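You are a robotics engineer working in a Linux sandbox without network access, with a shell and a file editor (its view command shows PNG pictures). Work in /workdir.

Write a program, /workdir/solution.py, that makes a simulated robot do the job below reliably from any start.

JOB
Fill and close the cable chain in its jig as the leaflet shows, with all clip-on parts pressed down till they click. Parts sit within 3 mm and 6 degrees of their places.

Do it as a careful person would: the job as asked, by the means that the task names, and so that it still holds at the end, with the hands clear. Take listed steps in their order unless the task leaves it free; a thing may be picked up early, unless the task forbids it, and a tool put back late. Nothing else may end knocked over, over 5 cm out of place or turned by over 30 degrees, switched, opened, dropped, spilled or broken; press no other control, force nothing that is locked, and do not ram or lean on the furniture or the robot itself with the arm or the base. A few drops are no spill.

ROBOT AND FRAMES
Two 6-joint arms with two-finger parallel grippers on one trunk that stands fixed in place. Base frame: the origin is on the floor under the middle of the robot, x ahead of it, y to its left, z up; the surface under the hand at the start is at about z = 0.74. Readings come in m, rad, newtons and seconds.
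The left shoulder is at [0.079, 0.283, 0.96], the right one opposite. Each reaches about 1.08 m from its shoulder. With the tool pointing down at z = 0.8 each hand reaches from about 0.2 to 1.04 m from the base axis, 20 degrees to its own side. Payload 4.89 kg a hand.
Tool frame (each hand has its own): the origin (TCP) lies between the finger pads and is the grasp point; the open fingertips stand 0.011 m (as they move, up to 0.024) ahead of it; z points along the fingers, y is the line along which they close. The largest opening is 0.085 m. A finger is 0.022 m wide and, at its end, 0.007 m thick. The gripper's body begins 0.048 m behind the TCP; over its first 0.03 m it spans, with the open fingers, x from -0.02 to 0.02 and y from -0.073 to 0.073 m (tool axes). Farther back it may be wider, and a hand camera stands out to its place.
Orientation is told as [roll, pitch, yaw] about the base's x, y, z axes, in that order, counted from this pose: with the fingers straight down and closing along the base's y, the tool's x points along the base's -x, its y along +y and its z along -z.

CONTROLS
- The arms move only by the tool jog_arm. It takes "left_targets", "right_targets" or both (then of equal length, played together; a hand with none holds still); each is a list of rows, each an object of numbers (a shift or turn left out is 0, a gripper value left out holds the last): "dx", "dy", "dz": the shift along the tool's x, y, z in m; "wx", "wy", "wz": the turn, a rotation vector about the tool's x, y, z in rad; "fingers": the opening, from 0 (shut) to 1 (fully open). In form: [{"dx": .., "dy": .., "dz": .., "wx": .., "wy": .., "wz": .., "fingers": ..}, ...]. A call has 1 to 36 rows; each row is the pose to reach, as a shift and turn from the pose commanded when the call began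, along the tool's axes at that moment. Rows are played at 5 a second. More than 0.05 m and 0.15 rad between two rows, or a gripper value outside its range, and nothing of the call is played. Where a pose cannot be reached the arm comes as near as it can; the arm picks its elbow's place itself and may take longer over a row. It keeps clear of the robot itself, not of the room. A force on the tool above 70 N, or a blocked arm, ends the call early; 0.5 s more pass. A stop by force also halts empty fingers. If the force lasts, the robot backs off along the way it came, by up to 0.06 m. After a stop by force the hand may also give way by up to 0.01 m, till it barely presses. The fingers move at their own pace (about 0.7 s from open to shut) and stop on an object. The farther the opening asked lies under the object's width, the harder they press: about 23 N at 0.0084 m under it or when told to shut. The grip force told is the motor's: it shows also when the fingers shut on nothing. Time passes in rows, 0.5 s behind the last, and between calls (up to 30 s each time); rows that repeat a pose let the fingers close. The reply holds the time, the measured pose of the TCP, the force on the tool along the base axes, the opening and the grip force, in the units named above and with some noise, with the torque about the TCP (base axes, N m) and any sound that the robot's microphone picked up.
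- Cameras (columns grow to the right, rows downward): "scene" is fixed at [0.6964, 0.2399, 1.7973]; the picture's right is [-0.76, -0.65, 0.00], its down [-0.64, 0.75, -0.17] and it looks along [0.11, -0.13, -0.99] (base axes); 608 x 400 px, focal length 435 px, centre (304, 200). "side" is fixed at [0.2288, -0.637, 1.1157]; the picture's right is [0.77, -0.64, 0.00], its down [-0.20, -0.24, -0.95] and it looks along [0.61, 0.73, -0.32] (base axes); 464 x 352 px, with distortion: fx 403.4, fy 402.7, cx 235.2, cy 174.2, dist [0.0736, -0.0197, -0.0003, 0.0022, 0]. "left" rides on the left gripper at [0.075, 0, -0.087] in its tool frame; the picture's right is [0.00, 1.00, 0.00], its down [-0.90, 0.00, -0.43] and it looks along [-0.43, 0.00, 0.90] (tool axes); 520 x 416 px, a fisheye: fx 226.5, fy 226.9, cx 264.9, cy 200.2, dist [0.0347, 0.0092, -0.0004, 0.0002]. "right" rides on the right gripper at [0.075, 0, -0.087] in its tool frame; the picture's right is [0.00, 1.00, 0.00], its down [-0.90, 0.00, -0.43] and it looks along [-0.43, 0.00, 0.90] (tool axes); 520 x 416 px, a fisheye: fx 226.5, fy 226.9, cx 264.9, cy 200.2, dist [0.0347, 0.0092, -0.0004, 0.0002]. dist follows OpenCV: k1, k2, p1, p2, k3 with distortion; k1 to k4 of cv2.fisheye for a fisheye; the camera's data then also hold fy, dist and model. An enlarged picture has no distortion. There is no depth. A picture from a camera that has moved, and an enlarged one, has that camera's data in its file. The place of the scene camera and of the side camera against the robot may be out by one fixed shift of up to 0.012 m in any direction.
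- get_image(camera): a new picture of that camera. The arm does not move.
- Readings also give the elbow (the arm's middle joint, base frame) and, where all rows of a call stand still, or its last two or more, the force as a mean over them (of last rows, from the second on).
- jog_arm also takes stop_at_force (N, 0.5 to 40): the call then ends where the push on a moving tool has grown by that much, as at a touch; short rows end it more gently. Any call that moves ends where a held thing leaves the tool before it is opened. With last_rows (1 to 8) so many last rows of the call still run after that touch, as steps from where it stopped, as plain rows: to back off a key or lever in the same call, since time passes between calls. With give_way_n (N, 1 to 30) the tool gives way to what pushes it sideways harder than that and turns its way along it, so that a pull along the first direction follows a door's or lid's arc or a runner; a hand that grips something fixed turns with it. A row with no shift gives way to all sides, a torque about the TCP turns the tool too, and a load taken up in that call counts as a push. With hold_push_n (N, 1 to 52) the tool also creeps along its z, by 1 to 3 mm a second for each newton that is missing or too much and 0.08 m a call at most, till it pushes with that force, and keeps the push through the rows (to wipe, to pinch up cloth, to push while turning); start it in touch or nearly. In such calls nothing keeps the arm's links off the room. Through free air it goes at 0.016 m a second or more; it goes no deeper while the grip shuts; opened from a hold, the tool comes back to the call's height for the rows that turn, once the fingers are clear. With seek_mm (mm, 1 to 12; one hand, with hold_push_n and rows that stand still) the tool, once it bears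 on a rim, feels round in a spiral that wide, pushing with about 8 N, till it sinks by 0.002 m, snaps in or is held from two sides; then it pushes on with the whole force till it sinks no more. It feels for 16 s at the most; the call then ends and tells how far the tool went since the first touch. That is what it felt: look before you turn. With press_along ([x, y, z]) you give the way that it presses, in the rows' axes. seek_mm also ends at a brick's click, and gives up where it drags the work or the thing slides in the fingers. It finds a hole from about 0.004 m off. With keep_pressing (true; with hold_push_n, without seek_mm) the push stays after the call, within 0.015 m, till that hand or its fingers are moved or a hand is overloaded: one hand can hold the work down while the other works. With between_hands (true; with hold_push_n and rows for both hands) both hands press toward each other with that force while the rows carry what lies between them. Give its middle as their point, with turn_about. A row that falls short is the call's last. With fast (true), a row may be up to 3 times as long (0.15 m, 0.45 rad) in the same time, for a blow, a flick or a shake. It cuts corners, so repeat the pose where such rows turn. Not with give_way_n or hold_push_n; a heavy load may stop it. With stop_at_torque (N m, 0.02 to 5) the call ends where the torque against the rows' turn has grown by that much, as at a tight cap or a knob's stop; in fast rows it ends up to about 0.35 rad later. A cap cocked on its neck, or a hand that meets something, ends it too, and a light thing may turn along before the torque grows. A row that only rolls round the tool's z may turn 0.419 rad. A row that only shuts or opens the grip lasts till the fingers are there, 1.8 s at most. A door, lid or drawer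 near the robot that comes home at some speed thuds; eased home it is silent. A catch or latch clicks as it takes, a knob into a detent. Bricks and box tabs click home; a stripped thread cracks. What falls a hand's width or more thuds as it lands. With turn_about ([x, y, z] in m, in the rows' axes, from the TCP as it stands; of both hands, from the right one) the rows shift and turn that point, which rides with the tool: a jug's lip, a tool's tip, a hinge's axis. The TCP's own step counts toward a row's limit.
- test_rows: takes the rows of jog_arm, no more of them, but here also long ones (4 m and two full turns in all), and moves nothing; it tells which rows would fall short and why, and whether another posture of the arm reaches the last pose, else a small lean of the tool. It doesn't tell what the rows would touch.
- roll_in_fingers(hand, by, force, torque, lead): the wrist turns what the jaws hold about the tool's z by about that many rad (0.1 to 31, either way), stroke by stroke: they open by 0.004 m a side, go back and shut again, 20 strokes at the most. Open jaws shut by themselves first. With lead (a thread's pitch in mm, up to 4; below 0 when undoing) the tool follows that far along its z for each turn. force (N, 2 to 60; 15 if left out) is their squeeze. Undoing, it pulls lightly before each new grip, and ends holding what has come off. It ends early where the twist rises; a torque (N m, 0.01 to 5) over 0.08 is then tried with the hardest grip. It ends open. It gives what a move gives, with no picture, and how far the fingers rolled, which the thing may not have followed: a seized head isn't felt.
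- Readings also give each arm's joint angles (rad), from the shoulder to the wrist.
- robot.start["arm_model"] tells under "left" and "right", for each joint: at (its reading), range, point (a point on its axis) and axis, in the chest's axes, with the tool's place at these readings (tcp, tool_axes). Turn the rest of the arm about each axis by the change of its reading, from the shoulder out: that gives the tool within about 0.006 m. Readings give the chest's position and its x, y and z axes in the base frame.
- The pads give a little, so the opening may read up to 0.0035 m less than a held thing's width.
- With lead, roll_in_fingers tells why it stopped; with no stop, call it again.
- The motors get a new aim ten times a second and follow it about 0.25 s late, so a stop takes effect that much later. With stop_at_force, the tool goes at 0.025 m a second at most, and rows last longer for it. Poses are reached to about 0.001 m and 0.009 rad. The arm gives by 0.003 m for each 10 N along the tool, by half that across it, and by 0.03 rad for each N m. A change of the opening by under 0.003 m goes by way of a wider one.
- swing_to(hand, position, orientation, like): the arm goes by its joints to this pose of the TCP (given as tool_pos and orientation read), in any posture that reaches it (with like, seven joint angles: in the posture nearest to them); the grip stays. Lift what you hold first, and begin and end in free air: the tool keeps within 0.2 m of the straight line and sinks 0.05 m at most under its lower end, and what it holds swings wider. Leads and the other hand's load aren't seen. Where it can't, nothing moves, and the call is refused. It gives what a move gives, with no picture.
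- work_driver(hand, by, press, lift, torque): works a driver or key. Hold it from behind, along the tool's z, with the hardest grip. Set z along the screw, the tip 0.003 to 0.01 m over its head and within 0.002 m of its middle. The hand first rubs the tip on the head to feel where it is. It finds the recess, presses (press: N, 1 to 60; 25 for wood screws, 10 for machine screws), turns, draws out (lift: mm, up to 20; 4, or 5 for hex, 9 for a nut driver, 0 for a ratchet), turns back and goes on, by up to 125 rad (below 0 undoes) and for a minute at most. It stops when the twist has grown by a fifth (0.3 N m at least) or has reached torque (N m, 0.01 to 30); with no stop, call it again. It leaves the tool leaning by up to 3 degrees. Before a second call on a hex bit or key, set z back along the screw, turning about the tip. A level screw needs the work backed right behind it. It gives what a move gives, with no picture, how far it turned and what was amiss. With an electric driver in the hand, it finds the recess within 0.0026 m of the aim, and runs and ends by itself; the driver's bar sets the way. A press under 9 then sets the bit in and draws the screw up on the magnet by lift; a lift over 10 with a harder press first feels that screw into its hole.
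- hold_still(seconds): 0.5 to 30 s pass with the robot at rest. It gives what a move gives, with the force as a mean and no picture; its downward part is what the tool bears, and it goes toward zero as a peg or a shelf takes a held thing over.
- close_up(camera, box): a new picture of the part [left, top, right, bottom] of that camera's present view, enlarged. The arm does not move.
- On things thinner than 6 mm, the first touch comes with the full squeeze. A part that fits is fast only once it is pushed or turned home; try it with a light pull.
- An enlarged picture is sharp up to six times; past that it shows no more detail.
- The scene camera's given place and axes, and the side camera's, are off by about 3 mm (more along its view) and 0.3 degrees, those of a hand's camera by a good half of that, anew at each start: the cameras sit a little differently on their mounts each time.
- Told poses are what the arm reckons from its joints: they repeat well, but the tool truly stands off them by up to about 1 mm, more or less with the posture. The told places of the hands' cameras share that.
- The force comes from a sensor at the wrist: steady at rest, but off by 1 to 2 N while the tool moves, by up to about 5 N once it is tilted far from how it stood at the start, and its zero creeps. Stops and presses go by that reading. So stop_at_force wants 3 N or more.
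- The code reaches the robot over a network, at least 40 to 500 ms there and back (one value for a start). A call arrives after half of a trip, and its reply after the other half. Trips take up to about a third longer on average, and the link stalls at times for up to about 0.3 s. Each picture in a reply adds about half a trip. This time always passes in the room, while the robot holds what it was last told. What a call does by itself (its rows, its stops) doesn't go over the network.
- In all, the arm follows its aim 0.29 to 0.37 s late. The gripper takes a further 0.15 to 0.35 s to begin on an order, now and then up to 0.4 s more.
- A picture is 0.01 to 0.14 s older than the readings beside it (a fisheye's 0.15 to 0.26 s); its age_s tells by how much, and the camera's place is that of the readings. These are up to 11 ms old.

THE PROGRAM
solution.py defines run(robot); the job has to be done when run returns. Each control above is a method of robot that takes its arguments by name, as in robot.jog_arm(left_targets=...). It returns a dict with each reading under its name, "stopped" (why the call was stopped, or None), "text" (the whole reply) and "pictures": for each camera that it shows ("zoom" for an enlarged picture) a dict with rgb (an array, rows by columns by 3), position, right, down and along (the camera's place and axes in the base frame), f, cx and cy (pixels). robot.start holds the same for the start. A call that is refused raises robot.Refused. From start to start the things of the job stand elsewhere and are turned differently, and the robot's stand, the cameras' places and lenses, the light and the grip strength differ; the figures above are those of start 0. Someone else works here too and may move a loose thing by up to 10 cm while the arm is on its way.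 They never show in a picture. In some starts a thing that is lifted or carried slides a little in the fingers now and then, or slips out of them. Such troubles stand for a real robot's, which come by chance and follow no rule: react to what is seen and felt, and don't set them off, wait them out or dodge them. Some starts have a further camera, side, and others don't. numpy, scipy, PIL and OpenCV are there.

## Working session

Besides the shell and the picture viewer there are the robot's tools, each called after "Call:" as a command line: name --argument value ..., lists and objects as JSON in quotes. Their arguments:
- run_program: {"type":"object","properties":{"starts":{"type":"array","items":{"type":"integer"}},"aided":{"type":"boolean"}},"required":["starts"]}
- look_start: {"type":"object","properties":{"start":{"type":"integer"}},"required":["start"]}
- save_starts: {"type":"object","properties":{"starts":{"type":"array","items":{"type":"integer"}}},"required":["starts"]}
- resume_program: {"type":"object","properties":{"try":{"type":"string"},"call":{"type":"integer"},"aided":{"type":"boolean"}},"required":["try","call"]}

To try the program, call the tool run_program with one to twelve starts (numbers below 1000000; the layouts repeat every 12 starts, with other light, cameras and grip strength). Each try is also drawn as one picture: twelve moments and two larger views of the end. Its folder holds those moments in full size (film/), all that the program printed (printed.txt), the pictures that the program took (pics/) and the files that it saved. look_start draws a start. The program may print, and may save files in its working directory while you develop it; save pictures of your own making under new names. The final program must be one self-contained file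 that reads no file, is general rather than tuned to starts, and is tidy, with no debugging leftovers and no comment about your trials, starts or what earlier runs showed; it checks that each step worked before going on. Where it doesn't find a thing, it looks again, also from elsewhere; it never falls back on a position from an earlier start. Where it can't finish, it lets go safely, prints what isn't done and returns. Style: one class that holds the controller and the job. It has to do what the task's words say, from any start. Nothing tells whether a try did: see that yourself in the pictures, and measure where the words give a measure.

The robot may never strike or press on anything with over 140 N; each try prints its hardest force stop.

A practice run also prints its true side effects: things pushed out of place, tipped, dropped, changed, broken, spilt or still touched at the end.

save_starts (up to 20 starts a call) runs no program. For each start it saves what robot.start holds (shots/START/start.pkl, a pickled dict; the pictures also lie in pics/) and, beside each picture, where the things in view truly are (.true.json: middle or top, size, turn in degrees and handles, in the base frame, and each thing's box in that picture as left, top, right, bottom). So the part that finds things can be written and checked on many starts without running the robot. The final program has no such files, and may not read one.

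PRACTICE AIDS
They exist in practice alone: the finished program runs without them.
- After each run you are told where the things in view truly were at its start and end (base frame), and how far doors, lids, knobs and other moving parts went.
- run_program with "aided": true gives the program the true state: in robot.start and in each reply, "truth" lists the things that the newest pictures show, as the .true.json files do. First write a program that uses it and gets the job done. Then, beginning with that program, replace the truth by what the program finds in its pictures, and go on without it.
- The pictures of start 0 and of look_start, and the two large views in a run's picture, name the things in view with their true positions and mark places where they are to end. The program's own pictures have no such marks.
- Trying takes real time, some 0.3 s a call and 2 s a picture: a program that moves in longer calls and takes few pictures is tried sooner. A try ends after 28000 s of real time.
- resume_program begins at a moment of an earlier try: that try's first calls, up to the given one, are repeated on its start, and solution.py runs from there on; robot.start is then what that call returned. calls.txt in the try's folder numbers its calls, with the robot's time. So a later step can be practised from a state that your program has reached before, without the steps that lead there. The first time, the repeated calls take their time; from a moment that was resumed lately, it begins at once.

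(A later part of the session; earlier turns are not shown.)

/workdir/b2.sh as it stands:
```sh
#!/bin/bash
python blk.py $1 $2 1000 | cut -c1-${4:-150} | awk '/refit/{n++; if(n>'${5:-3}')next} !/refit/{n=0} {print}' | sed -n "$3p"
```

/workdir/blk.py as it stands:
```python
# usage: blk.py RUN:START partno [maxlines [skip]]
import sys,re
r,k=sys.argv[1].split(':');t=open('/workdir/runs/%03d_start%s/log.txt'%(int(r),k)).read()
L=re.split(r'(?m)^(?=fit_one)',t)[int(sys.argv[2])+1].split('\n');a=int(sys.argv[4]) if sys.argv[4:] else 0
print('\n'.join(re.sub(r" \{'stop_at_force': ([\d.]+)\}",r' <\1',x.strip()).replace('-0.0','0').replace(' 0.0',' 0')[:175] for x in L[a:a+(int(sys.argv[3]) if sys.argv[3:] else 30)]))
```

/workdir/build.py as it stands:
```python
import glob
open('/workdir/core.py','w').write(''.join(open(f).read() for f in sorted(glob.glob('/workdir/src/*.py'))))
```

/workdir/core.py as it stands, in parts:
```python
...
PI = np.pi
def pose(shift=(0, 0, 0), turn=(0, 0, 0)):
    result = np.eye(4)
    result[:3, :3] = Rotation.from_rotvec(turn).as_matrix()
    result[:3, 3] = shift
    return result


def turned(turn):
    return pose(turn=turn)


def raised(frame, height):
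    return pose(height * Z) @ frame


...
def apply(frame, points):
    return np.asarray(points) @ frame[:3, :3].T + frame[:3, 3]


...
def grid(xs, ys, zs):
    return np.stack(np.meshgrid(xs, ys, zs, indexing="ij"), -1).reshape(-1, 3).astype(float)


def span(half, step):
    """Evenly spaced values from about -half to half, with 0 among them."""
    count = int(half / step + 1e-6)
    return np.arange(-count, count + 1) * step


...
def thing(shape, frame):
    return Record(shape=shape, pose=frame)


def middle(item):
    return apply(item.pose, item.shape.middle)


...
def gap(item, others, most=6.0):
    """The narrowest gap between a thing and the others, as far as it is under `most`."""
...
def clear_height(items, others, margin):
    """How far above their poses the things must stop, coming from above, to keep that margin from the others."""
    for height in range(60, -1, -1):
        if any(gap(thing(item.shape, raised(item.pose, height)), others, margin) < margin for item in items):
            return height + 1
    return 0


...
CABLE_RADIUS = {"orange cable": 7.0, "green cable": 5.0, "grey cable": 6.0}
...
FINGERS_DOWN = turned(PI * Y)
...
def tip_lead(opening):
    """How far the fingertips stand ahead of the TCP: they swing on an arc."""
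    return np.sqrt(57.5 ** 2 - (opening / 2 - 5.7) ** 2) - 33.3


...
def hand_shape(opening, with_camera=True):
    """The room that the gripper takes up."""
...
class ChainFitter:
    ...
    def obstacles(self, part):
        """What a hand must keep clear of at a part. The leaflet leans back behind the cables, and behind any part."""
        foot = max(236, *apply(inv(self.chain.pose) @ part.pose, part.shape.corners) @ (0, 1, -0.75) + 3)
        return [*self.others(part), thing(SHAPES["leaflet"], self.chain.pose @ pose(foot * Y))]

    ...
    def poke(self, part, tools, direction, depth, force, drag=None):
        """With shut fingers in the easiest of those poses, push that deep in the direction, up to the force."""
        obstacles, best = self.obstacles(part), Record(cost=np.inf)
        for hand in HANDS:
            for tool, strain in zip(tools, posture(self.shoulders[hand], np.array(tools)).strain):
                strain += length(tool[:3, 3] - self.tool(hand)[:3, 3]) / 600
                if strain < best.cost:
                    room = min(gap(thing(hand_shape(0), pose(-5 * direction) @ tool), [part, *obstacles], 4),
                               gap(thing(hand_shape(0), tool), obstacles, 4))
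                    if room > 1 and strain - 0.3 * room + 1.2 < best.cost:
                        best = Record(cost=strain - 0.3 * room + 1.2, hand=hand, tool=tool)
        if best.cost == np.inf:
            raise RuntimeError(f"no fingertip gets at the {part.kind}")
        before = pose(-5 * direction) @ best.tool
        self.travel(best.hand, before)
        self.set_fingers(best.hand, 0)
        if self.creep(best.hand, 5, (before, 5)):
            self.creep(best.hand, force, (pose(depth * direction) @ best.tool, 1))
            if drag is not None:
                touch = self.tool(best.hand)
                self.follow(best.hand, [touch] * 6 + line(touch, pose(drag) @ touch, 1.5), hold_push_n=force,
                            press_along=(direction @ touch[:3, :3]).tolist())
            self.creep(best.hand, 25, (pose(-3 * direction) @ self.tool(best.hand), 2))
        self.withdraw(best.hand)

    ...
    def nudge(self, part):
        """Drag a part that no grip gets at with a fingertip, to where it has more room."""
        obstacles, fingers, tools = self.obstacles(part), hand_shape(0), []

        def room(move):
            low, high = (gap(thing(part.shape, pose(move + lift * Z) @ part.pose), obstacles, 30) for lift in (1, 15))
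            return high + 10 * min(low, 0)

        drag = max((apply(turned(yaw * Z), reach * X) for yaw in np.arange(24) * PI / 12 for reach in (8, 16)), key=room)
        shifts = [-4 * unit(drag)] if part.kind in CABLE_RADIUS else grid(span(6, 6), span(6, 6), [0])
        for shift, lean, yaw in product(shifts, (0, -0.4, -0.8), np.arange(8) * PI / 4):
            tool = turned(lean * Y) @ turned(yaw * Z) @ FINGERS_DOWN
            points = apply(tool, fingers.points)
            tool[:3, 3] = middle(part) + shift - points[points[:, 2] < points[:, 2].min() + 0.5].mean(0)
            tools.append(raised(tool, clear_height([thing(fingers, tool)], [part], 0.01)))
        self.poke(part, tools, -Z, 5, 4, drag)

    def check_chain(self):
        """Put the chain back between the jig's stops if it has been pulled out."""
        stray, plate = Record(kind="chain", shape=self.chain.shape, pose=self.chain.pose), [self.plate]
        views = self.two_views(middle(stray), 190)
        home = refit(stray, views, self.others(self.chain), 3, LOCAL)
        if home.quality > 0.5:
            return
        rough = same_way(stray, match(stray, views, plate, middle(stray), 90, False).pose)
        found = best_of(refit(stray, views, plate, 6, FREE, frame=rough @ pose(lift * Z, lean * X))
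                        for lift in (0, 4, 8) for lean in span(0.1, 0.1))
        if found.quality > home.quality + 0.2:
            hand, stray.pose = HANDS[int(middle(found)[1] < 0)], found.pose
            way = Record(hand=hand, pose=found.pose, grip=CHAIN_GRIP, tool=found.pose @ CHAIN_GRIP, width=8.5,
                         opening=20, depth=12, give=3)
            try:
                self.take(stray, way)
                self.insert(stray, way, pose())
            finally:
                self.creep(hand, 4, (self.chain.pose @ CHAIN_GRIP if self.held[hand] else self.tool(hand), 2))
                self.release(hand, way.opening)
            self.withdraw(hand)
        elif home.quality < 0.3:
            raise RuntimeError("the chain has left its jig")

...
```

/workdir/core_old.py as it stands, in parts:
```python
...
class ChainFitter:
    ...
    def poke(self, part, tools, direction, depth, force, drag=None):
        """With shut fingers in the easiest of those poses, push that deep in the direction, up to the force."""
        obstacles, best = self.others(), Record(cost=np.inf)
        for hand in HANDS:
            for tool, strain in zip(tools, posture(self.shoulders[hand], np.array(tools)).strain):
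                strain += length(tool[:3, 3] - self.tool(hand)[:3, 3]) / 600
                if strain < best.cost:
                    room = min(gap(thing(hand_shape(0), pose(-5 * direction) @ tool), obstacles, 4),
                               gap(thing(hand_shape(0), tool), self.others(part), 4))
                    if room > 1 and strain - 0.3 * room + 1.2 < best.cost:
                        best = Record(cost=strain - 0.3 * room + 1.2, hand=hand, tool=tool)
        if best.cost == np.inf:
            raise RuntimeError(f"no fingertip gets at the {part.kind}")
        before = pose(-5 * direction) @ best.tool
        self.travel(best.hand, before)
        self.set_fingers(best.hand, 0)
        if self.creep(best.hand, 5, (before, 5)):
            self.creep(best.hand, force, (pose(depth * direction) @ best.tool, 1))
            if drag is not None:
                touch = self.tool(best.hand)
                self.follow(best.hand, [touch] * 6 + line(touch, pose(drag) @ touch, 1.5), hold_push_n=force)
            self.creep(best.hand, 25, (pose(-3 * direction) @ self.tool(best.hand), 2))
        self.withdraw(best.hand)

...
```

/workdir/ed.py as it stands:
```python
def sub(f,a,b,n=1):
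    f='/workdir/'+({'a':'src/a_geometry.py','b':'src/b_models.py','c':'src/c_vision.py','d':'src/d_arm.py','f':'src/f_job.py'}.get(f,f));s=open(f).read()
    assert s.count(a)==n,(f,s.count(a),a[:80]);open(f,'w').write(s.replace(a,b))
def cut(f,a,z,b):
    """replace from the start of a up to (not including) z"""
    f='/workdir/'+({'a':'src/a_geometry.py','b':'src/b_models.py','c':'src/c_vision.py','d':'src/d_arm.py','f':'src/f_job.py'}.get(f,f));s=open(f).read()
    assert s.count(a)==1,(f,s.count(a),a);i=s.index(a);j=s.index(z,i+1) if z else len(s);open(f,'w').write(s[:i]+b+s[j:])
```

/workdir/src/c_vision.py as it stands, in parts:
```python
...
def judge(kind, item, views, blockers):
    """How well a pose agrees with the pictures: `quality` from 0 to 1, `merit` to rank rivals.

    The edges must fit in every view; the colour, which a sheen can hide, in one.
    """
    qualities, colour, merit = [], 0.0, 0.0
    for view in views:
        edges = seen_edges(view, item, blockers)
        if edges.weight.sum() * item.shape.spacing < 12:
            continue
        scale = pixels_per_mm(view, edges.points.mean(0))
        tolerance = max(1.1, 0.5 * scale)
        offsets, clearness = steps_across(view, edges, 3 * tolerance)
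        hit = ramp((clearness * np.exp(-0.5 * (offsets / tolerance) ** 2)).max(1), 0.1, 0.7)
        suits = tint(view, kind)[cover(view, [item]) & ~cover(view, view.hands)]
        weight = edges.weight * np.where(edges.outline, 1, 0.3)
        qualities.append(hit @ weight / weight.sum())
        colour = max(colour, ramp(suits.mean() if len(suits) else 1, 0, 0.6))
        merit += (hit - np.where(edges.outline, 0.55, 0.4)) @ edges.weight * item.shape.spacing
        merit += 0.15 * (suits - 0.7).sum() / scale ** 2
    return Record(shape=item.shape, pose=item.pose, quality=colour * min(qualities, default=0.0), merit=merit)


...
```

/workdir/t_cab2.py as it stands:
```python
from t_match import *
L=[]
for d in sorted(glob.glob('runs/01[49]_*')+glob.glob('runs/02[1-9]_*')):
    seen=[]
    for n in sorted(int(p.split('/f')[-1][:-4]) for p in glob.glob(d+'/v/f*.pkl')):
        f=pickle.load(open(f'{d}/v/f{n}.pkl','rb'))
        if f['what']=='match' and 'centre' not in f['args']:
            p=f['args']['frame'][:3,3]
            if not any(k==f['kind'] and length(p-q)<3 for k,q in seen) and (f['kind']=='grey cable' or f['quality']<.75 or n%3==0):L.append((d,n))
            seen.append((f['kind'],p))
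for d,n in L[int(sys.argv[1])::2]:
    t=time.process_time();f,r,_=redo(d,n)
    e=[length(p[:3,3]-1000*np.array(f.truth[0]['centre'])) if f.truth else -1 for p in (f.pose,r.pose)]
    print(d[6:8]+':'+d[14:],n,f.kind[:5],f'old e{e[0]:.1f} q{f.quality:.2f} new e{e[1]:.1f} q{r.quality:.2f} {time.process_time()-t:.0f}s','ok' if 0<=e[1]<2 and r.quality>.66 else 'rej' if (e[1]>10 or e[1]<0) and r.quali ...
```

```bash
cd /workdir && cat > e1.py <<'E'
from ed import *
sub('c','tolerance = max(1.1, 0.5 * scale)','tolerance = max(1.1, (0.9 if kind in CABLE_RADIUS else 0.5) * scale)')
cut('f','''        obstacles, fingers, tools = self''','''    def check_chain''','''        obstacles = self.obstacles(part)

        def room(move):
            low, high = (gap(thing(part.shape, pose(move + lift * Z) @ part.pose), obstacles, 30) for lift in (1, 15))
            return high + 10 * min(low, 0)

        moves = [apply(turned(yaw * Z), reach * X) for yaw in np.arange(24) * PI / 12 for reach in (8, 16)]
        tools = [pose(middle(part) + shift, yaw * Z) @ FINGERS_DOWN @ pose(-tip_lead(0) * Z)
                 for shift in grid(span(6, 6), span(6, 6), [0]) for yaw in np.arange(8) * PI / 4]
        tools = [raised(tool, clear_height([thing(hand_shape(0), tool)], [part], 0.01)) for tool in tools]
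        self.poke(part, tools, -Z, 5, 4, max(moves, key=room))

''')
sub('f''','''hold_push_n=force,
                            press_along=(direction @ touch[:3, :3]).tolist())''','hold_push_n=force)')
E
python e1.py && python build.py && (python t_cab2.py 0 > /tmp/c0.txt & python t_cab2.py 1 > /tmp/c1.txt; wait); cat /tmp/c[01].txt | awk '{print $NF}' | sort | uniq -c; grep -h "LOOK" /tmp/c[01].txt | sort; ./b2.sh 21:30 15 '1,75' 140 1
```

```text
     19 LOOK
     62 ok
     16 rej
14:1 375 grey  old e11.2 q0.41 new e9.4 q0.57 4s LOOK
14:1 385 grey  old e5.8 q0.00 new e7.2 q0.61 4s LOOK
14:1 390 grey  old e10.8 q0.46 new e11.4 q0.63 4s LOOK
14:1 417 grey  old e67.9 q0.00 new e60.5 q0.92 4s LOOK
14:1 448 grey  old e4.7 q0.43 new e6.3 q0.59 5s LOOK
14:1 453 grey  old e5.7 q0.00 new e5.9 q0.00 4s LOOK
14:10 279 green old e2.0 q0.93 new e2.0 q0.97 5s LOOK
19:12 348 green old e5.1 q0.76 new e2.1 q0.88 4s LOOK
19:14 313 grey  old e1.3 q0.27 new e2.5 q0.84 4s LOOK
19:14 337 grey  old e253.9 q0.00 new e264.3 q0.81 4s LOOK
19:14 371 grey  old e275.9 q0.00 new e263.1 q0.87 4s LOOK
19:14 410 grey  old e247.1 q0.00 new e262.8 q0.85 4s LOOK
21:28 276 green old e3.0 q0.85 new e3.0 q0.88 4s LOOK
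21:30 296 grey  old e2.6 q0.69 new e2.2 q0.80 4s LOOK
21:38 385 grey  old e63.6 q0.00 new e69.8 q0.69 4s LOOK
21:41 421 grey  old e174.7 q0.00 new e191.1 q0.53 4s LOOK
21:41 428 grey  old e9.2 q0.46 new e9.1 q0.69 4s LOOK
21:41 474 grey  old e88.7 q0.00 new e80.1 q0.59 5s LOOK
21:41 481 grey  old e47.5 q0.00 new e25.4 q0.62 4s LOOK
fit_one crossbar  c532 t1074 real1292 cpu208 MB418
advance crossbar  c532
refit#315 bar rack q0.76 m639 [799.7 -400.1 740.0][0.0 0 179.9] moved [0.1 0.9 0][0 0 -0.3]
match#316 crossbar q0.83 m346 [949.5 -363.9 752.3][-180.0 0 26.2] 1s ERR [-0.5 0.1 0.2] yaw -154.0 tilt 180
pick_up crossbar pass to seat 10.8 c538
take crossbar right cost 1.5+2.1 w19.8/31.8 tilt 30 tip[0.0 45.0 7.1] c538
refit#317 crossbar q0.94 m135 [949.6 -364.0 752.2][-180.0 0 26.4] moved [0.0 -0.1 0][0.0 0 0.2] ERR [-0.4 0 0.2] yaw -154.0 tilt 180
shut w20.0 F[-0.5 -0.5 2.9]
hand_over crossbar pass to seat 10.8 c546
c547 right [821.3 -132.6 849.1][-15.4 -22.5 114.6] F[-0.4 -0.2 0.1] w0.0  stopped in row 16 (right hand): the held thing left the tool; the 
Trying again: the crossbar slipped out of the fingers.
check_chain c547
refit#318 chain q0.79 m1008 [869.3 -100.6 747.8][0.4 0 -90.2] moved [-0.5 -0.5 -0.1][0.0 -0.3 -0.1]
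advance crossbar  c553
match#319 crossbar q0.47 m70 [795.7 -123.3 752.4][-0.8 71.4 -0.8] 10s ERR?
match#320 crossbar q0.65 m152 [817.9 9.0 757.8][-137.4 90.0 42.5] 10s ERR?
match#321 crossbar q0.48 m78 [812.7 -123.8 760.0][166.7 70.5 -13.9] 10s ERR?
match#322 crossbar q0.65 m144 [817.8 4.8 757.7][-167.7 90.0 12.4] 10s ERR?
refit#323 tray q0.13 m303 [818.0 200.8 740.0][0 0 26.3] moved [3.1 0.6 0][0 0 -0.9]
match#324 crossbar q0.61 m82 [814.2 5.5 756.0][-62.1 -90.0 61.7] 9s ERR?
match#325 crossbar q0.36 m101 [832.2 -208.6 805.9][180.0 0 179.7] 11s ERR?
match#326 crossbar q0.48 m131 [855.4 -119.7 753.1][6.5 4.1 2.0] 11s ERR?
match#327 crossbar q0.64 m189 [872.8 -209.7 767.1][-6.7 59.5 156.0] 11s ERR [-0.3 2.7 3.2] yaw -35.0 tilt 60
match#328 crossbar q0.56 m149 [874.7 -204.0 766.6][3.1 -59.8 -20.8] 12s ERR [1.7 8.5 2.6] yaw -35.0 tilt 60
match#329 crossbar q0.50 m218 [872.9 -210.9 762.8][-14.0 57.3 151.3] 10s ERR [-0.2 1.2 -1.0] yaw -35.0 tilt 60
match#330 crossbar q0.17 m-140 [807.0 -376.2 785.8][0 56.1 -90.2] 10s ERR?
match#331 crossbar q0.49 m33 [849.0 -263.4 810.2][95.8 -4.5 -96.0] 12s ERR?
match#332 crossbar q0.20 m-125 [908.4 -270.1 776.2][66.4 57.2 70.0] 11s ERR?
match#333 crossbar q0.56 m87 [960.5 -181.0 748.5][15.6 63.0 18.8] 12s ERR?
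refit#334 cable rack q0.53 m1381 [1022.9 -138.1 740.0][0.0 0 90.5] moved [2.0 -0.4 0][0 0 0.8]
match#335 crossbar q0.17 m-118 [965.1 -190.3 797.2][114.0 -30.9 -102.4] 11s ERR?
nudge crossbar c589
shut w0.0 F[1.1 0 1.3]
advance crossbar  c597
refit#336 tray q0.88 m257 [816.0 199.9 740.0][0 0 26.4] moved [1.1 -0.3 0][0 0 -0.8]
match#337 crossbar q0.50 m73 [814.1 4.8 758.7][49.7 -90.0 -49.8] 10s ERR?
match#338 crossbar q0.47 m31 [815.9 -95.1 762.5][-134.1 74.8 45.1] 11s ERR?
match#339 crossbar q0.60 m62 [815.8 -94.4 756.3][-167.8 -79.9 168.6] 11s ERR?
match#340 crossbar q0.46 m153 [848.4 -208.9 771.9][-2.9 -5.2 -0.2] 11s ERR [-20.2 2.4 10.9] yaw -35.0 tilt 60
match#341 crossbar q0.55 m78 [811.7 -11.6 748.8][0.0 0 0.6] 11s ERR?
match#342 crossbar q0.37 m87 [848.2 -211.9 771.5][0.0 0 -0.4] 10s ERR [-19.8 -0.9 10.6] yaw -35.0 tilt 60
match#343 crossbar q0.57 m21 [817.3 -201.2 767.8][97.9 -77.1 -98.1] 11s ERR?
match#344 crossbar q0.58 m64 [856.4 -100.8 773.9][179.5 -7.4 -0.4] 11s ERR?
match#345 crossbar q0.45 m160 [863.9 -207.2 760.0][-2.0 2.2 155.8] 11s ERR [-4.4 3.7 -1.0] yaw -35.0 tilt 60
match#346 crossbar q0.69 m41 [853.0 -104.7 775.9][160.6 87.6 161.5] 11s ERR?
match#347 crossbar q0.22 m-136 [820.6 -391.0 797.0][179.2 55.3 -91.0] 10s ERR?
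match#348 crossbar q0.48 m110 [856.3 -219.3 748.9][0.0 0 0.1] 10s ERR [-11.7 -8.3 -12.0] yaw -35.0 tilt 60
match#349 crossbar q0.17 m-103 [909.9 -262.8 771.3][60.6 62.6 63.7] 10s ERR?
match#350 crossbar q0.51 m60 [961.6 -180.9 748.5][15.7 56.8 19.4] 11s ERR?
match#351 crossbar q0.52 m80 [834.3 -231.6 799.6][149.1 67.6 149.6] 10s ERR?
match#352 crossbar q0.16 m-101 [843.4 -410.0 790.1][170.7 86.9 -99.5] 9s ERR?
match#353 crossbar q0.56 m64 [838.0 -258.9 811.6][90.0 0 88.7] 10s ERR?
match#354 crossbar q0.36 m-110 [1051.9 -360.5 844.6][141.3 -21.6 -88.1] 10s ERR?
match#355 crossbar q0.26 m-34 [1076.5 -248.6 768.5][6.7 33.9 10.1] 11s ERR?
match#356 crossbar q0.55 m123 [852.1 -230.9 773.7][-22.6 88.5 157.1] 11s ERR [-22.0 -19.8 6.8] yaw -35.0 tilt 60
survey  True  c645 t1539 real2155 cpu618 MB418
match#357 crossbar q0.34 m-23 [586.9 -119.5 785.5][90.0 0 90.4] 0s ERR?
match#358 crossbar q0.42 m-17 [586.3 151.9 749.9][-175.4 90.0 -175.2] 0s ERR?
match#359 crossbar q0.41 m-25 [586.7 4.8 749.9][-176.8 90.0 -176.6] 0s ERR?
match#360 crossbar q0.41 m-20 [586.5 93.0 749.9][-179.0 90.0 -178.8] 0s ERR?
match#361 crossbar q0.00 m0 [1117.9 23.0 752.1][180.0 0 0] 0s ERR?
match#362 crossbar q0.53 m-19 [851.8 286.7 749.9][172.4 90.0 -71.1] 0s ERR?
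match#363 crossbar q0.36 m-67 [874.8 87.9 785.5][90.0 0 -95.5] 1s ERR?
match#364 crossbar q0.51 m-27 [812.3 267.0 749.9][-116.7 90.0 0] 0s ERR?
refit#365 tray q0.49 m1871 [816.1 203.1 740.0][0 0 26.7] moved [0.2 3.2 0][0 0 0.4]
match#366 crossbar q0.33 m-53 [848.8 281.1 746.9][-177.3 72.4 -60.3] 9s ERR?
pick_up crossbar pass 13.9 c665
take crossbar right cost 2.1+4.0 w5.0/12.0 tilt 31 tip[10.4 -10.6 9.5] c665
refit#367 crossbar q0.68 m52 [852.4 -230.6 773.7][23.1 -88.5 -23.2] moved [0.3 0.2 0][0.0 0 0.2] ERR [-21.7 -19.6 6.8] yaw -35.0 tilt 60
shut w0.0 F[0.4 1.4 -0.3]
Trying again: the fingers did not close on the crossbar as they should.
check_chain c675
refit#368 chain q0.80 m927 [868.8 -100.6 747.8][0.3 -0.1 -90.4] moved [-1.0 -0.4 -0.1][-0.1 -0.2 -0.3]
advance crossbar  c681
match#369 crossbar q0.80 m439 [809.8 -301.3 740.8][0 0 54.8] 1s ERR?
```

```bash
cd /workdir && ls src && wc -l src/*.py && cat src/c_vision.py
```

```text
a_geometry.py
b_models.py
c_vision.py
d_arm.py
f_job.py
  205 src/a_geometry.py
  160 src/b_models.py
  459 src/c_vision.py
  226 src/d_arm.py
  702 src/f_job.py
 1752 total
# ---------------------------------------------------------------- seeing


def camera_pose(picture):
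    frame = pose(1000 * np.asarray(picture["position"]))
    frame[:3, :3] = Rotation.from_matrix(np.c_[picture["right"], picture["down"], picture["along"]]).as_matrix()
    return frame


def make_view(camera, picture, frame, hands):
    """A distortion-free picture with its camera's pose, and the hands that may stand in its way."""
    rgb = cv2.GaussianBlur(picture["rgb"].astype(np.float32), (0, 0), 0.8)
    pixels = rgb[::4, ::4].reshape(-1, 3)
    paleness = pixels.min(1)
    low, high = np.percentile(paleness, (60, 90))
    white = pixels[(paleness >= low) & (paleness <= high)].mean(0)
    return Record(camera=camera, rgb=rgb, white=white, pose=frame, eye=frame[:3, 3], f=picture["f"], hands=hands,
                  tints={}, centre=np.array([picture["cx"], picture["cy"]]) - 0.5, size=np.array(rgb.shape[1::-1]))


def project(view, points):
    local = (points - view.eye) @ view.pose[:3, :3]
    return view.f * local[..., :2] / np.maximum(local[..., 2:], 1) + view.centre


def on_level(view, pixels, z):
    """Where the pixels' lines of sight meet the level z."""
    rays = np.c_[(pixels - view.centre) / view.f, np.ones(len(pixels))] @ view.pose[:3, :3].T
    return view.eye + rays * (z - view.eye[2]) / np.minimum(rays[:, 2:], -0.01)


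def in_frame(view, pixels, border=3):
    return ((pixels > border) & (pixels < view.size - 1 - border)).all(-1)


def pixels_per_mm(view, points):
    return view.f / np.maximum((points - view.eye) @ view.pose[:3, 2], 20)


def sample(image, pixels):
    return cv2.remap(image, pixels.astype(np.float32), None, cv2.INTER_LINEAR, borderMode=cv2.BORDER_REPLICATE)


def tint(view, kind):
    """For each pixel, how well (0 to 1) its colour suits that kind of thing."""
    if kind not in view.tints:
        red, green, blue = np.moveaxis(view.rgb / view.white, 2, 0)
        light = (red + green + blue) / 3
        red, green, blue = (channel / (light + 0.15) for channel in (red, green, blue))
        plain = ramp(np.ptp([red, green, blue], axis=0), 0.36, 0.22)
        if kind == "blue bracket":
            suits = ramp(blue - red, 0.1, 0.25)
        elif kind == "marker":
            suits = ramp(green - blue, 0.2, 0.4) * ramp(abs(red - green), 0.5, 0.35)
        elif kind == "orange cable":
            suits = ramp(red - green, 0.15, 0.35)
        elif kind == "green cable":
            suits = ramp(green - red, 0.08, 0.25) * ramp(green - blue, 0, 0.1)
        elif kind in ("grey cable", "separator"):
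            suits = ramp(light, 0.95, 0.78) * ramp(light, 0.1, 0.2) * plain
        elif kind in ("chain", "crossbar", "black bracket", "pads"):
            suits = ramp(light, 0.88, 0.62) * plain
        else:
            suits = ramp(light, 0.25, 0.45) * plain
        view.tints[kind] = suits.astype(np.float32)
    return view.tints[kind]


def cover(view, items):
    """The pixels that the things cover."""
    mask = np.zeros(view.rgb.shape[:2], np.uint8)
    for item in items:
        for solid in item.shape.solids:
            corners = apply(item.pose, solid)
            if ((corners - view.eye) @ view.pose[:3, 2]).min() > 5:
                outline = cv2.convexHull(np.round(project(view, corners) * 4).astype(np.int32))
                cv2.fillConvexPoly(mask, outline, 1, shift=2)
    return mask > 0


def seen_edges(view, item, blockers=None):
    """A thing's edge points that the picture can show; without blockers, a few of all that face the camera."""
    shape = item.shape
    facing = (shape.normals * (apply(inv(item.pose), view.eye) - shape.points)).sum(2) > 0
    outline = (facing[0] != facing[1]) & shape.outer
    index = np.flatnonzero(outline | (shape.sharp & facing.any(0)))
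    index = index if blockers is not None else index[::len(index) // 130 + 1]
    points = apply(item.pose, shape.points[index])
    if blockers is None:
        keep = in_sight(points, view.eye, [item])
    else:
        keep = in_frame(view, project(view, points))
        keep[keep] = in_sight(points[keep], view.eye, [item, *blockers, *view.hands])
    index, points = index[keep], points[keep]
    pixels = project(view, points)
    along = project(view, points + shape.tangents[index] @ item.pose[:3, :3].T) - pixels
    stretch = np.minimum(length(along) / pixels_per_mm(view, points), 1)
    return Record(points=points, pixels=pixels, across=unit(along[:, ::-1] * (1, -1)), outline=outline[index],
                  weight=stretch * np.where(outline[index], 1, 0.35))


def steps_across(view, edges, reach):
    """Along a short line across each edge point: where (in pixels) the colour steps, and how clearly (0 to 1)."""
    offsets = span(reach + 2, 0.7)
    line = edges.pixels[:, None] + offsets[:, None] * edges.across[:, None]
    aside = 1.5 * (edges.across[:, ::-1] * (1, -1))[:, None]
    colours = sum(sample(view.rgb, line + k * aside) for k in (-1, 0, 1)) / 3
    slope = length(colours[:, 2:] - colours[:, :-2]) / 2.4
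    before, here, after = slope[:, :-2], slope[:, 1:-1], slope[:, 2:]
    peak = (here > before) & (here >= after)
    shift = np.where(peak, 0.35 * (after - before) / np.maximum(2 * here - before - after, 1e-6), 0)
    nearby = cv2.dilate(here, np.ones((1, 13), np.uint8))
    return offsets[2:-2] + shift, peak * here ** 2 / (here ** 2 + 2.0 ** 2 + (0.3 * nearby) ** 2)


def fit(item, views, blockers, reach, slack, axes=np.eye(3)):
    """Move a thing's model onto the edges in the pictures, from up to `reach` off, and return its pose.

    `slack` tells how far it may be expected to shift along and turn about each of the axes.
    """
    frame, total, stiffness = item.pose, np.zeros(6), 1 / np.square(slack)
    for stage in (reach, reach / 2, reach / 4, 0):
        pivot = apply(frame, item.shape.middle)
        found = []
        for view in views:
            edges = seen_edges(view, thing(item.shape, frame), blockers)
            if len(edges.points):
                scale = pixels_per_mm(view, edges.points.mean(0))
                moves = [*axes.T, *(np.cross(axis, edges.points - pivot) for axis in axes.T)]
                slopes = np.stack([((project(view, edges.points + 1e-3 * move) - edges.pixels) * edges.across).sum(1)
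                                   for move in moves], 1) * 1e3
                width = max(stage * scale, 2.0)
                trust = edges.weight / (0.6 * scale + 1.0) ** 2
                found.append((slopes, width, trust, *steps_across(view, edges, 1.3 * width)))
        change = np.zeros(6)
        for focus in (0.7, 0.7, 0.6, 0.5, 0.4, 0.4):
            matrix, pull = np.diag(stiffness), -stiffness * total
            for slopes, width, trust, offsets, clearness in found:
                share = clearness * np.exp(-0.5 * ((offsets - (slopes @ change)[:, None]) / (focus * width)) ** 2)
                amount = share.sum(1) + 1e-9
                weighted = slopes.T * (trust * amount / (amount + 0.3))
                matrix = matrix + weighted @ slopes
                pull = pull + weighted @ ((share * offsets).sum(1) / amount)
            change = np.linalg.solve(matrix, pull)
        total += change
        frame = pose(axes @ change[:3]) @ turned_about(pivot, axes @ change[3:]) @ frame
    return frame


def reconcile(sightings, chain):
    """The small moves of the cameras and of the chain that explain where things were seen, by name.

    A sighting is a view, a thing, and that thing as this view alone shows it.
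    """
    slacks = {"chain": (20, 20, 0.5, 0.001, 0.001, 0.1), "scene": np.repeat((9, 0.005), 3),
              **dict.fromkeys(HANDS, np.repeat((2, 0.003), 3))}

    def moves(values):
        return {name: pose(*np.split(row * slack, 2)) for (name, slack), row in zip(slacks.items(), values.reshape(-1, 6))}

    def errors(values):
        moved, found = moves(values), [values]
        for view, item, seen in sightings:
            marks = item.shape.points[evenly(item.shape.outer, 25)]
            frame = inv(view.pose @ moved[view.camera]) @ item.pose @ (moved["chain"] if item is chain else pose())
            found.append(170 * (unit(apply(frame, marks)) - unit(apply(inv(view.pose) @ seen.pose, marks))).ravel())
        return np.concatenate(found)

    return moves(least_squares(errors, np.zeros(6 * len(slacks))).x)


def judge(kind, item, views, blockers):
    """How well a pose agrees with the pictures: `quality` from 0 to 1, `merit` to rank rivals.

    The edges must fit in every view; the colour, which a sheen can hide, in one.
    """
    qualities, colour, merit = [], 0.0, 0.0
    for view in views:
        edges = seen_edges(view, item, blockers)
        if edges.weight.sum() * item.shape.spacing < 12:
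            continue
        scale = pixels_per_mm(view, edges.points.mean(0))
        tolerance = max(1.1, (0.9 if kind in CABLE_RADIUS else 0.5) * scale)
        offsets, clearness = steps_across(view, edges, 3 * tolerance)
        hit = ramp((clearness * np.exp(-0.5 * (offsets / tolerance) ** 2)).max(1), 0.1, 0.7)
        suits = tint(view, kind)[cover(view, [item]) & ~cover(view, view.hands)]
        weight = edges.weight * np.where(edges.outline, 1, 0.3)
        qualities.append(hit @ weight / weight.sum())
        colour = max(colour, ramp(suits.mean() if len(suits) else 1, 0, 0.6))
        merit += (hit - np.where(edges.outline, 0.55, 0.4)) @ edges.weight * item.shape.spacing
        merit += 0.15 * (suits - 0.7).sum() / scale ** 2
    return Record(shape=item.shape, pose=item.pose, quality=colour * min(qualities, default=0.0), merit=merit)


def evidence(view, kind, known, shrink):
    """Small maps of what the known things leave unexplained: edges in eight directions, and last the colour."""
    def small(image):
        return cv2.resize(image.astype(np.float32), None, fx=shrink, fy=shrink, interpolation=cv2.INTER_AREA)

    rgb = small(view.rgb)
    dx, dy = (cv2.Sobel(rgb, cv2.CV_32F, a, 1 - a) / 8 for a in (1, 0))
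    power = (dx ** 2 + dy ** 2).mean(2)
    strength = power / (power + 3.0 ** 2 + 0.3 * cv2.dilate(power, np.ones((3, 3), np.uint8)))
    explained = np.zeros((8, *power.shape), np.uint8)
    for item in known:
        edges = seen_edges(view, item, known)
        columns, rows = np.minimum((edges.pixels + 0.5) * shrink, np.array(power.shape[::-1]) - 1).astype(int).T
        for offset in (-1, 0, 1):
            explained[(direction_bins(edges) + offset) % 8, rows, columns] = 1
    hidden = small(cover(view, view.hands)) > 0
    maps = []
    for k in range(8):
        share = ((np.cos(k * PI / 8) * dx + np.sin(k * PI / 8) * dy) ** 2).mean(2) / (power + 1e-6)
        response = (1.3 * strength * share ** 4).astype(np.float32)
        response[cv2.dilate(explained[k], np.ones((3, 3), np.uint8)) > 0] *= 0.3
        response = 0.4 * response + 0.6 * cv2.dilate(response, np.ones((3, 3), np.uint8))
        maps.append(np.where(hidden, 0.2, response))
    suits = tint(view, kind)
    alike = [item for item in known if (mask := cover(view, [item])).any() and suits[mask].mean() > 0.5]
    maps.append(np.where(hidden, 0.3, small(np.where(cover(view, alike), 0.5 * suits, suits))))
    return np.array(maps, np.float32)


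def direction_bins(edges):
    return np.round(np.arctan2(edges.across[:, 1], edges.across[:, 0]) * 8 / PI).astype(int) % 8


def grain(shape):
    """The step in which a shape is searched for."""
    return np.clip(shape.radius / 40, 0.8, 2.5)


def prepare(views, kind, step, near, known):
    """Each view with its evidence maps, at about one pixel for each step of the search."""
    shrinks = [min(1.0, 1 / (step * pixels_per_mm(view, near))) for view in views]
    return [(view, shrink, evidence(view, kind, known, shrink)) for view, shrink in zip(views, shrinks)]


def evenly(weights, count):
    """Indices spread evenly by weight."""
    return np.searchsorted(np.cumsum(weights), (np.arange(count) + 0.5) / count * weights.sum())


def inner_points(shape, count=16):
    points = np.random.default_rng(0).uniform(shape.low, shape.high, (600, 3))
    return points[depth_outside(shape, points) < -0.8][:count]


def search(shape, prepared, spots, stances):
    """Try each stance (a pose about the origin) at each spot. Returns (score, pose) for each stance's best spot."""
    near, inner = spots.mean(0), inner_points(shape)
    layers = []
    for view, shrink, maps in prepared:
        margin = int(2.5 * shape.radius * pixels_per_mm(view, near) * shrink) + 2
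        cells = np.clip((project(view, spots) + 0.5) * shrink, 0, np.array(maps.shape[:0:-1]) - 1).astype(int)
        first, size = cells.min(0), np.ptp(cells, axis=0) + 1
        padded = np.pad(maps, ((0, 0), (margin, margin), (margin, margin)), constant_values=0.2)
        layers.append((view, shrink, padded, margin, first, size, (cells - first) @ (1, size[0])))
    results = []
    for stance in stances:
        item, score = thing(shape, pose(near) @ stance), 0
        for view, shrink, padded, margin, first, (columns, rows), cells in layers:
            edges = seen_edges(view, item)
            chosen = evenly(edges.weight, 64)
            pixels = np.vstack([edges.pixels[chosen], project(view, apply(item.pose, inner))])
            offsets = np.clip(np.round((pixels - project(view, near)) * shrink), -margin, margin).astype(int)
            total = np.zeros((rows, columns), np.float32)
            for k, (u, v) in zip([*direction_bins(edges)[chosen], *[8] * len(inner)], offsets + first + margin):
                total += padded[k, v:v + rows, u:u + columns]
            score = score + total.ravel()[cells] / (len(pixels) * len(layers))
        best = score.argmax()
        results.append((score[best], pose(spots[best]) @ stance))
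    return sorted(results, key=lambda result: -result[0])


def sides(kind):
    """The turns that lay a thing on each of its sides, the usual one first."""
    turns = [0 * X, PI * X, (1.65 if kind == "separator" else PI / 2) * X, PI / 2 * Y, -PI / 2 * X, -PI / 2 * Y]
    return turns[:1 if kind not in PRESS_POINTS else 6 if kind in ONE_WAY else 4]


def levelled(kind, item):
    """A thing's pose, turned about its middle onto the nearest of its sides."""
    ups = np.array([item.pose[:3, :3] @ (turned(side)[2, :3] * (way, way, 1)) for side in sides(kind) for way in (1, -1)])
    if kind in CABLE_RADIUS:
        ups = unit(Z - item.pose[2, 0] * item.pose[:3, :1].T)
    return turned_about(middle(item), turn_between(ups[ups[:, 2].argmax()], Z)) @ item.pose


def resting(shape, frame):
    """The frame's turn, with the shape's middle over the origin and its lowest point level with it."""
    frame = turned(turn_of(frame)) @ pose(-shape.middle)
    return raised(frame, -lowest(thing(shape, frame)))


def stances(kind, tumbled, coarseness=1):
    """For each side that the thing may lie on, its poses about the origin at every heading."""
    shape = SHAPES[kind]
    for number, side in enumerate(sides(kind)[:None if tumbled else 1]):
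        circle = PI if number < 2 and kind not in ONE_WAY else 2 * PI
        yield [turned(yaw * Z) @ resting(shape, turned(side))
               for yaw in np.arange(0, circle, 3 * coarseness * grain(shape) / shape.radius)]


def distinct(shape, results, count):
    """The best results whose poses clearly differ."""
    corners, chosen = box(*zip(shape.low, shape.high)), []
    for score, frame in results:
        if len(chosen) < count and all(length(apply(frame, corners) - apply(other, corners)).mean() > 10
                                       for _, other in chosen):
            chosen.append((score, frame))
    return chosen


def refit(item, views, known, reach, slack, axes=np.eye(3), frame=None):
    """Fit a thing from its pose, or from another one, and judge the result."""
    start = thing(item.shape, item.pose if frame is None else frame)
    return judge(item.kind, thing(item.shape, fit(start, views, known, reach, slack, axes)), views, known)


def best_of(rivals):
    return max(rivals, key=lambda rival: rival.merit)


def explore(item, prepared, shifts, turns):
    """The pose that the evidence suggests most among those shifts of a thing, each with those turns."""
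    pivot = middle(item)
    return search(item.shape, prepared, pivot + shifts, [turned(turn) @ pose(-pivot) @ item.pose for turn in turns])[0][1]


def support(item, known):
    """By how much a thing floats; below zero it sinks into the table or other things."""
    return min(lowest(item) - TABLE, gap(item, known, 10))


def buried(item, known):
    """The share of a thing's bulk that would lie inside things that are fixed."""
    points = apply(item.pose, inner_points(item.shape, 80))
    inside = [depth_outside(other.shape, apply(inv(other.pose), points)) < 0 for other in known if not other.loose]
    return np.any(inside, axis=0).mean()


def settled(item, known):
    """A thing's pose, with a small error of height taken out so that it rests on what lies below."""
    heights = span(2.5, 0.25)
    free = [support(thing(item.shape, raised(item.pose, height)), known) > -0.1 for height in heights]
    return raised(item.pose, heights[np.argmax(free)]) if free[-1] and not free[0] else item.pose


FLAT = (8, 8, 0.02, 0.0001, 0.0001, 0.1)
LEVEL = (4, 4, 4, 0.0001, 0.0001, 0.1)
FREE = (4, 4, 4, 0.08, 0.08, 0.1)
SHIFTED = (1, 1, 1, 0.0001, 0.0001, 0.0001)


def spots_round(centre, reach, step, heights):
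    return grid(centre[0] + span(reach, step), centre[1] + span(reach, step), TABLE + np.array(heights))


def askew(item, views, known, centre, reach):
    """Likely poses for a thing that may lean any way, from a coarse search."""
    step = 1.8 * grain(item.shape)
    poses = [resting(item.shape, turned(turn)) for turn in Rotation.random(2500, random_state=0).as_rotvec()]
    results = search(item.shape, prepare(views, item.kind, step, centre, known),
                     spots_round(centre, reach, step, np.arange(0, 58, 3)), poses)
    results = [(score, frame) for score, frame in results[:500] if buried(thing(item.shape, frame), known) < 0.25]
    return [frame for _, frame in distinct(item.shape, results, 12)]


def climb(shape, frame, prepared):
    """The pose near a rough one that the evidence suggests most."""
    size, step = shape.high - shape.low, grain(shape)
    turns = np.random.default_rng(0).uniform(-12, 12, (100, 3)) / np.sqrt(size @ size - size ** 2)
    shifts = grid(span(6 * step, step), span(6 * step, step), span(9, 1.5))
    for share in (1, 0.6):
        frame = explore(thing(shape, frame), prepared, shifts, [0 * X, *(share * turns @ frame[:3, :3].T)])
    return frame


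def match(item, views, known, centre, reach, tumbled):
    """The pose within reach of the centre that agrees best with the views. Two views also tell height and lean."""
    shape, step = item.shape, grain(item.shape)
    in_depth = len(views) > 1 and item.kind not in FIXTURES
    spots = spots_round(centre, reach, step, np.arange(0, 56, 2) if in_depth else [USUAL_HEIGHT.get(item.kind, 0)])
    twins = [middle(other) for other in known if other.kind == item.kind]
    prepared = prepare(views, item.kind, step, centre, known)

    def rival(frame, slack=FREE):
        found = refit(item, views, known, 3 * step, slack if in_depth else FLAT, frame=frame)
        doubt = 10 * any(length(middle(found) - twin) < 5 for twin in twins)
        if in_depth:
            doubt += max(0.0, abs(support(found, known)) - 1.5) + 12 * ramp(buried(found, known), 0.08, 0.4)
        found.merit, found.quality = found.merit - 0.4 * shape.radius * doubt, found.quality - 0.05 * doubt
        return found

    rough = [result for side in stances(item.kind, tumbled)
             for result in distinct(shape, search(shape, prepared, spots, side), 3)]
    rough.sort(key=lambda result: -result[0])
    frames = [frame for score, frame in rough[:10] if score > 0.7 * rough[0][0]]
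    best = best_of(rival(frame) for frame in frames + [item.pose] * (item.pose is not None))
    if in_depth:
        if best.quality < 0.8:
            frames += askew(item, views, known, centre, reach) if tumbled else []
            best = best_of([best, *(rival(climb(shape, frame, prepared)) for frame in frames)])
        bulk = np.median(inner_points(shape, 200), axis=0)
        best = best_of([best, *(rival(best.pose @ turned_about(bulk, PI * axis)) for axis in (X, Y))])
        level = rival(levelled(item.kind, best), LEVEL)
        best = level if level.merit > 0.93 * best.merit else best
        best.pose = settled(best, known)
    return best


def match_widely(item, views, known, centre):
    """The best match in four quarters round the centre, each of which the cameras see from another angle."""
    return best_of(match(item, views, known, centre + corner, 54, True) for corner in grid((-52, 52), (-52, 52), [0]))


def cable_end(kind, frame, views, known):
    """A point on the cable's axis, from two views of the end that lies near the frame, whose x points outward."""
    stub = make_shape([rod(0, (-70, 0), CABLE_RADIUS[kind])], 4.0)
    flanks, cap = some_edges(stub, abs(stub.tangents[:, 0]) > 0.9), some_edges(stub, stub.points[:, 0] > -0.1)
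    end = Record(kind=kind, shape=some_edges(stub, stub.points[:, 0] > -69.9), pose=frame)
    prepared, aside, rivals = prepare(views, kind, grain(stub), middle(end), known), np.cross(Z, frame[:3, 0]), []
    for heights in np.split(TABLE - middle(end)[2] + np.arange(4, 84), 10):
        shifts = grid(span(30, 0.8), [0], heights) @ np.array([aside, Y, Z])
        rough = explore(thing(flanks, frame), prepared, shifts, np.outer(span(0.16, 0.02), Z))
        for shift in (-5, 0, 5):
            along = fit(thing(flanks, pose(shift * aside) @ rough), views, known, 3, FREE)
            for reach in (40, 6):
                along = explore(thing(cap, along), prepared, np.outer(span(reach, 0.6), along[:3, 0]), [0 * X])
            rivals.append(refit(end, views, known, 3, FREE, frame=along))
    return middle(best_of(rivals))


def match_cable(item, views, known):
    """Find a cable near its noted pose from two views of each end: first the line it lies on, then where it ends."""
    marks = [cable_end(item.kind, item.pose @ turned(yaw * Z) @ pose(CABLE_HALF * X), pair, known)
             for yaw, pair in ((PI, views[:2]), (0, views[2:]))]
    between = pose(np.mean(marks, axis=0), turn_between(X, unit(marks[1] - marks[0])))
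    lines = [fit(thing(item.shape, frame), views, known, 4, FREE) for frame in (between, item.pose)]
    found = best_of(refit(item, views, known, 4, FREE, frame=frame @ pose(x * X)) for frame in lines for x in span(40, 5))
    caps = Record(kind=item.kind, shape=some_edges(item.shape, abs(item.shape.tangents[:, 0]) < 0.1), pose=found.pose)
    found.quality *= np.median([refit(caps, [view], known, 1, SHIFTED).quality for view in views]) > 0.55
    return found


def likely_spots(item, view, known, spots, tumbled):
    """The places among the spots where a wide view most suggests the thing, best first."""
    spots = spots[in_frame(view, project(view, spots))] + USUAL_HEIGHT.get(item.kind, 0) * Z
    if len(spots) == 0:
        return []
    prepared = prepare([view], item.kind, grain(item.shape), spots.mean(0), known)
    poses = sum(stances(item.kind, tumbled, 2.5 / grain(item.shape)), [])
    tiles = (spots[:, :2] // (40 + 2 * max(item.shape.radius, 45))) @ (1000, 1)
    results = [search(item.shape, prepared, spots[tiles == tile], poses)[0] for tile in np.unique(tiles)]
    results.sort(key=lambda result: -result[0])
    return [apply(frame, item.shape.middle) for _, frame in distinct(item.shape, results, 4)]
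```

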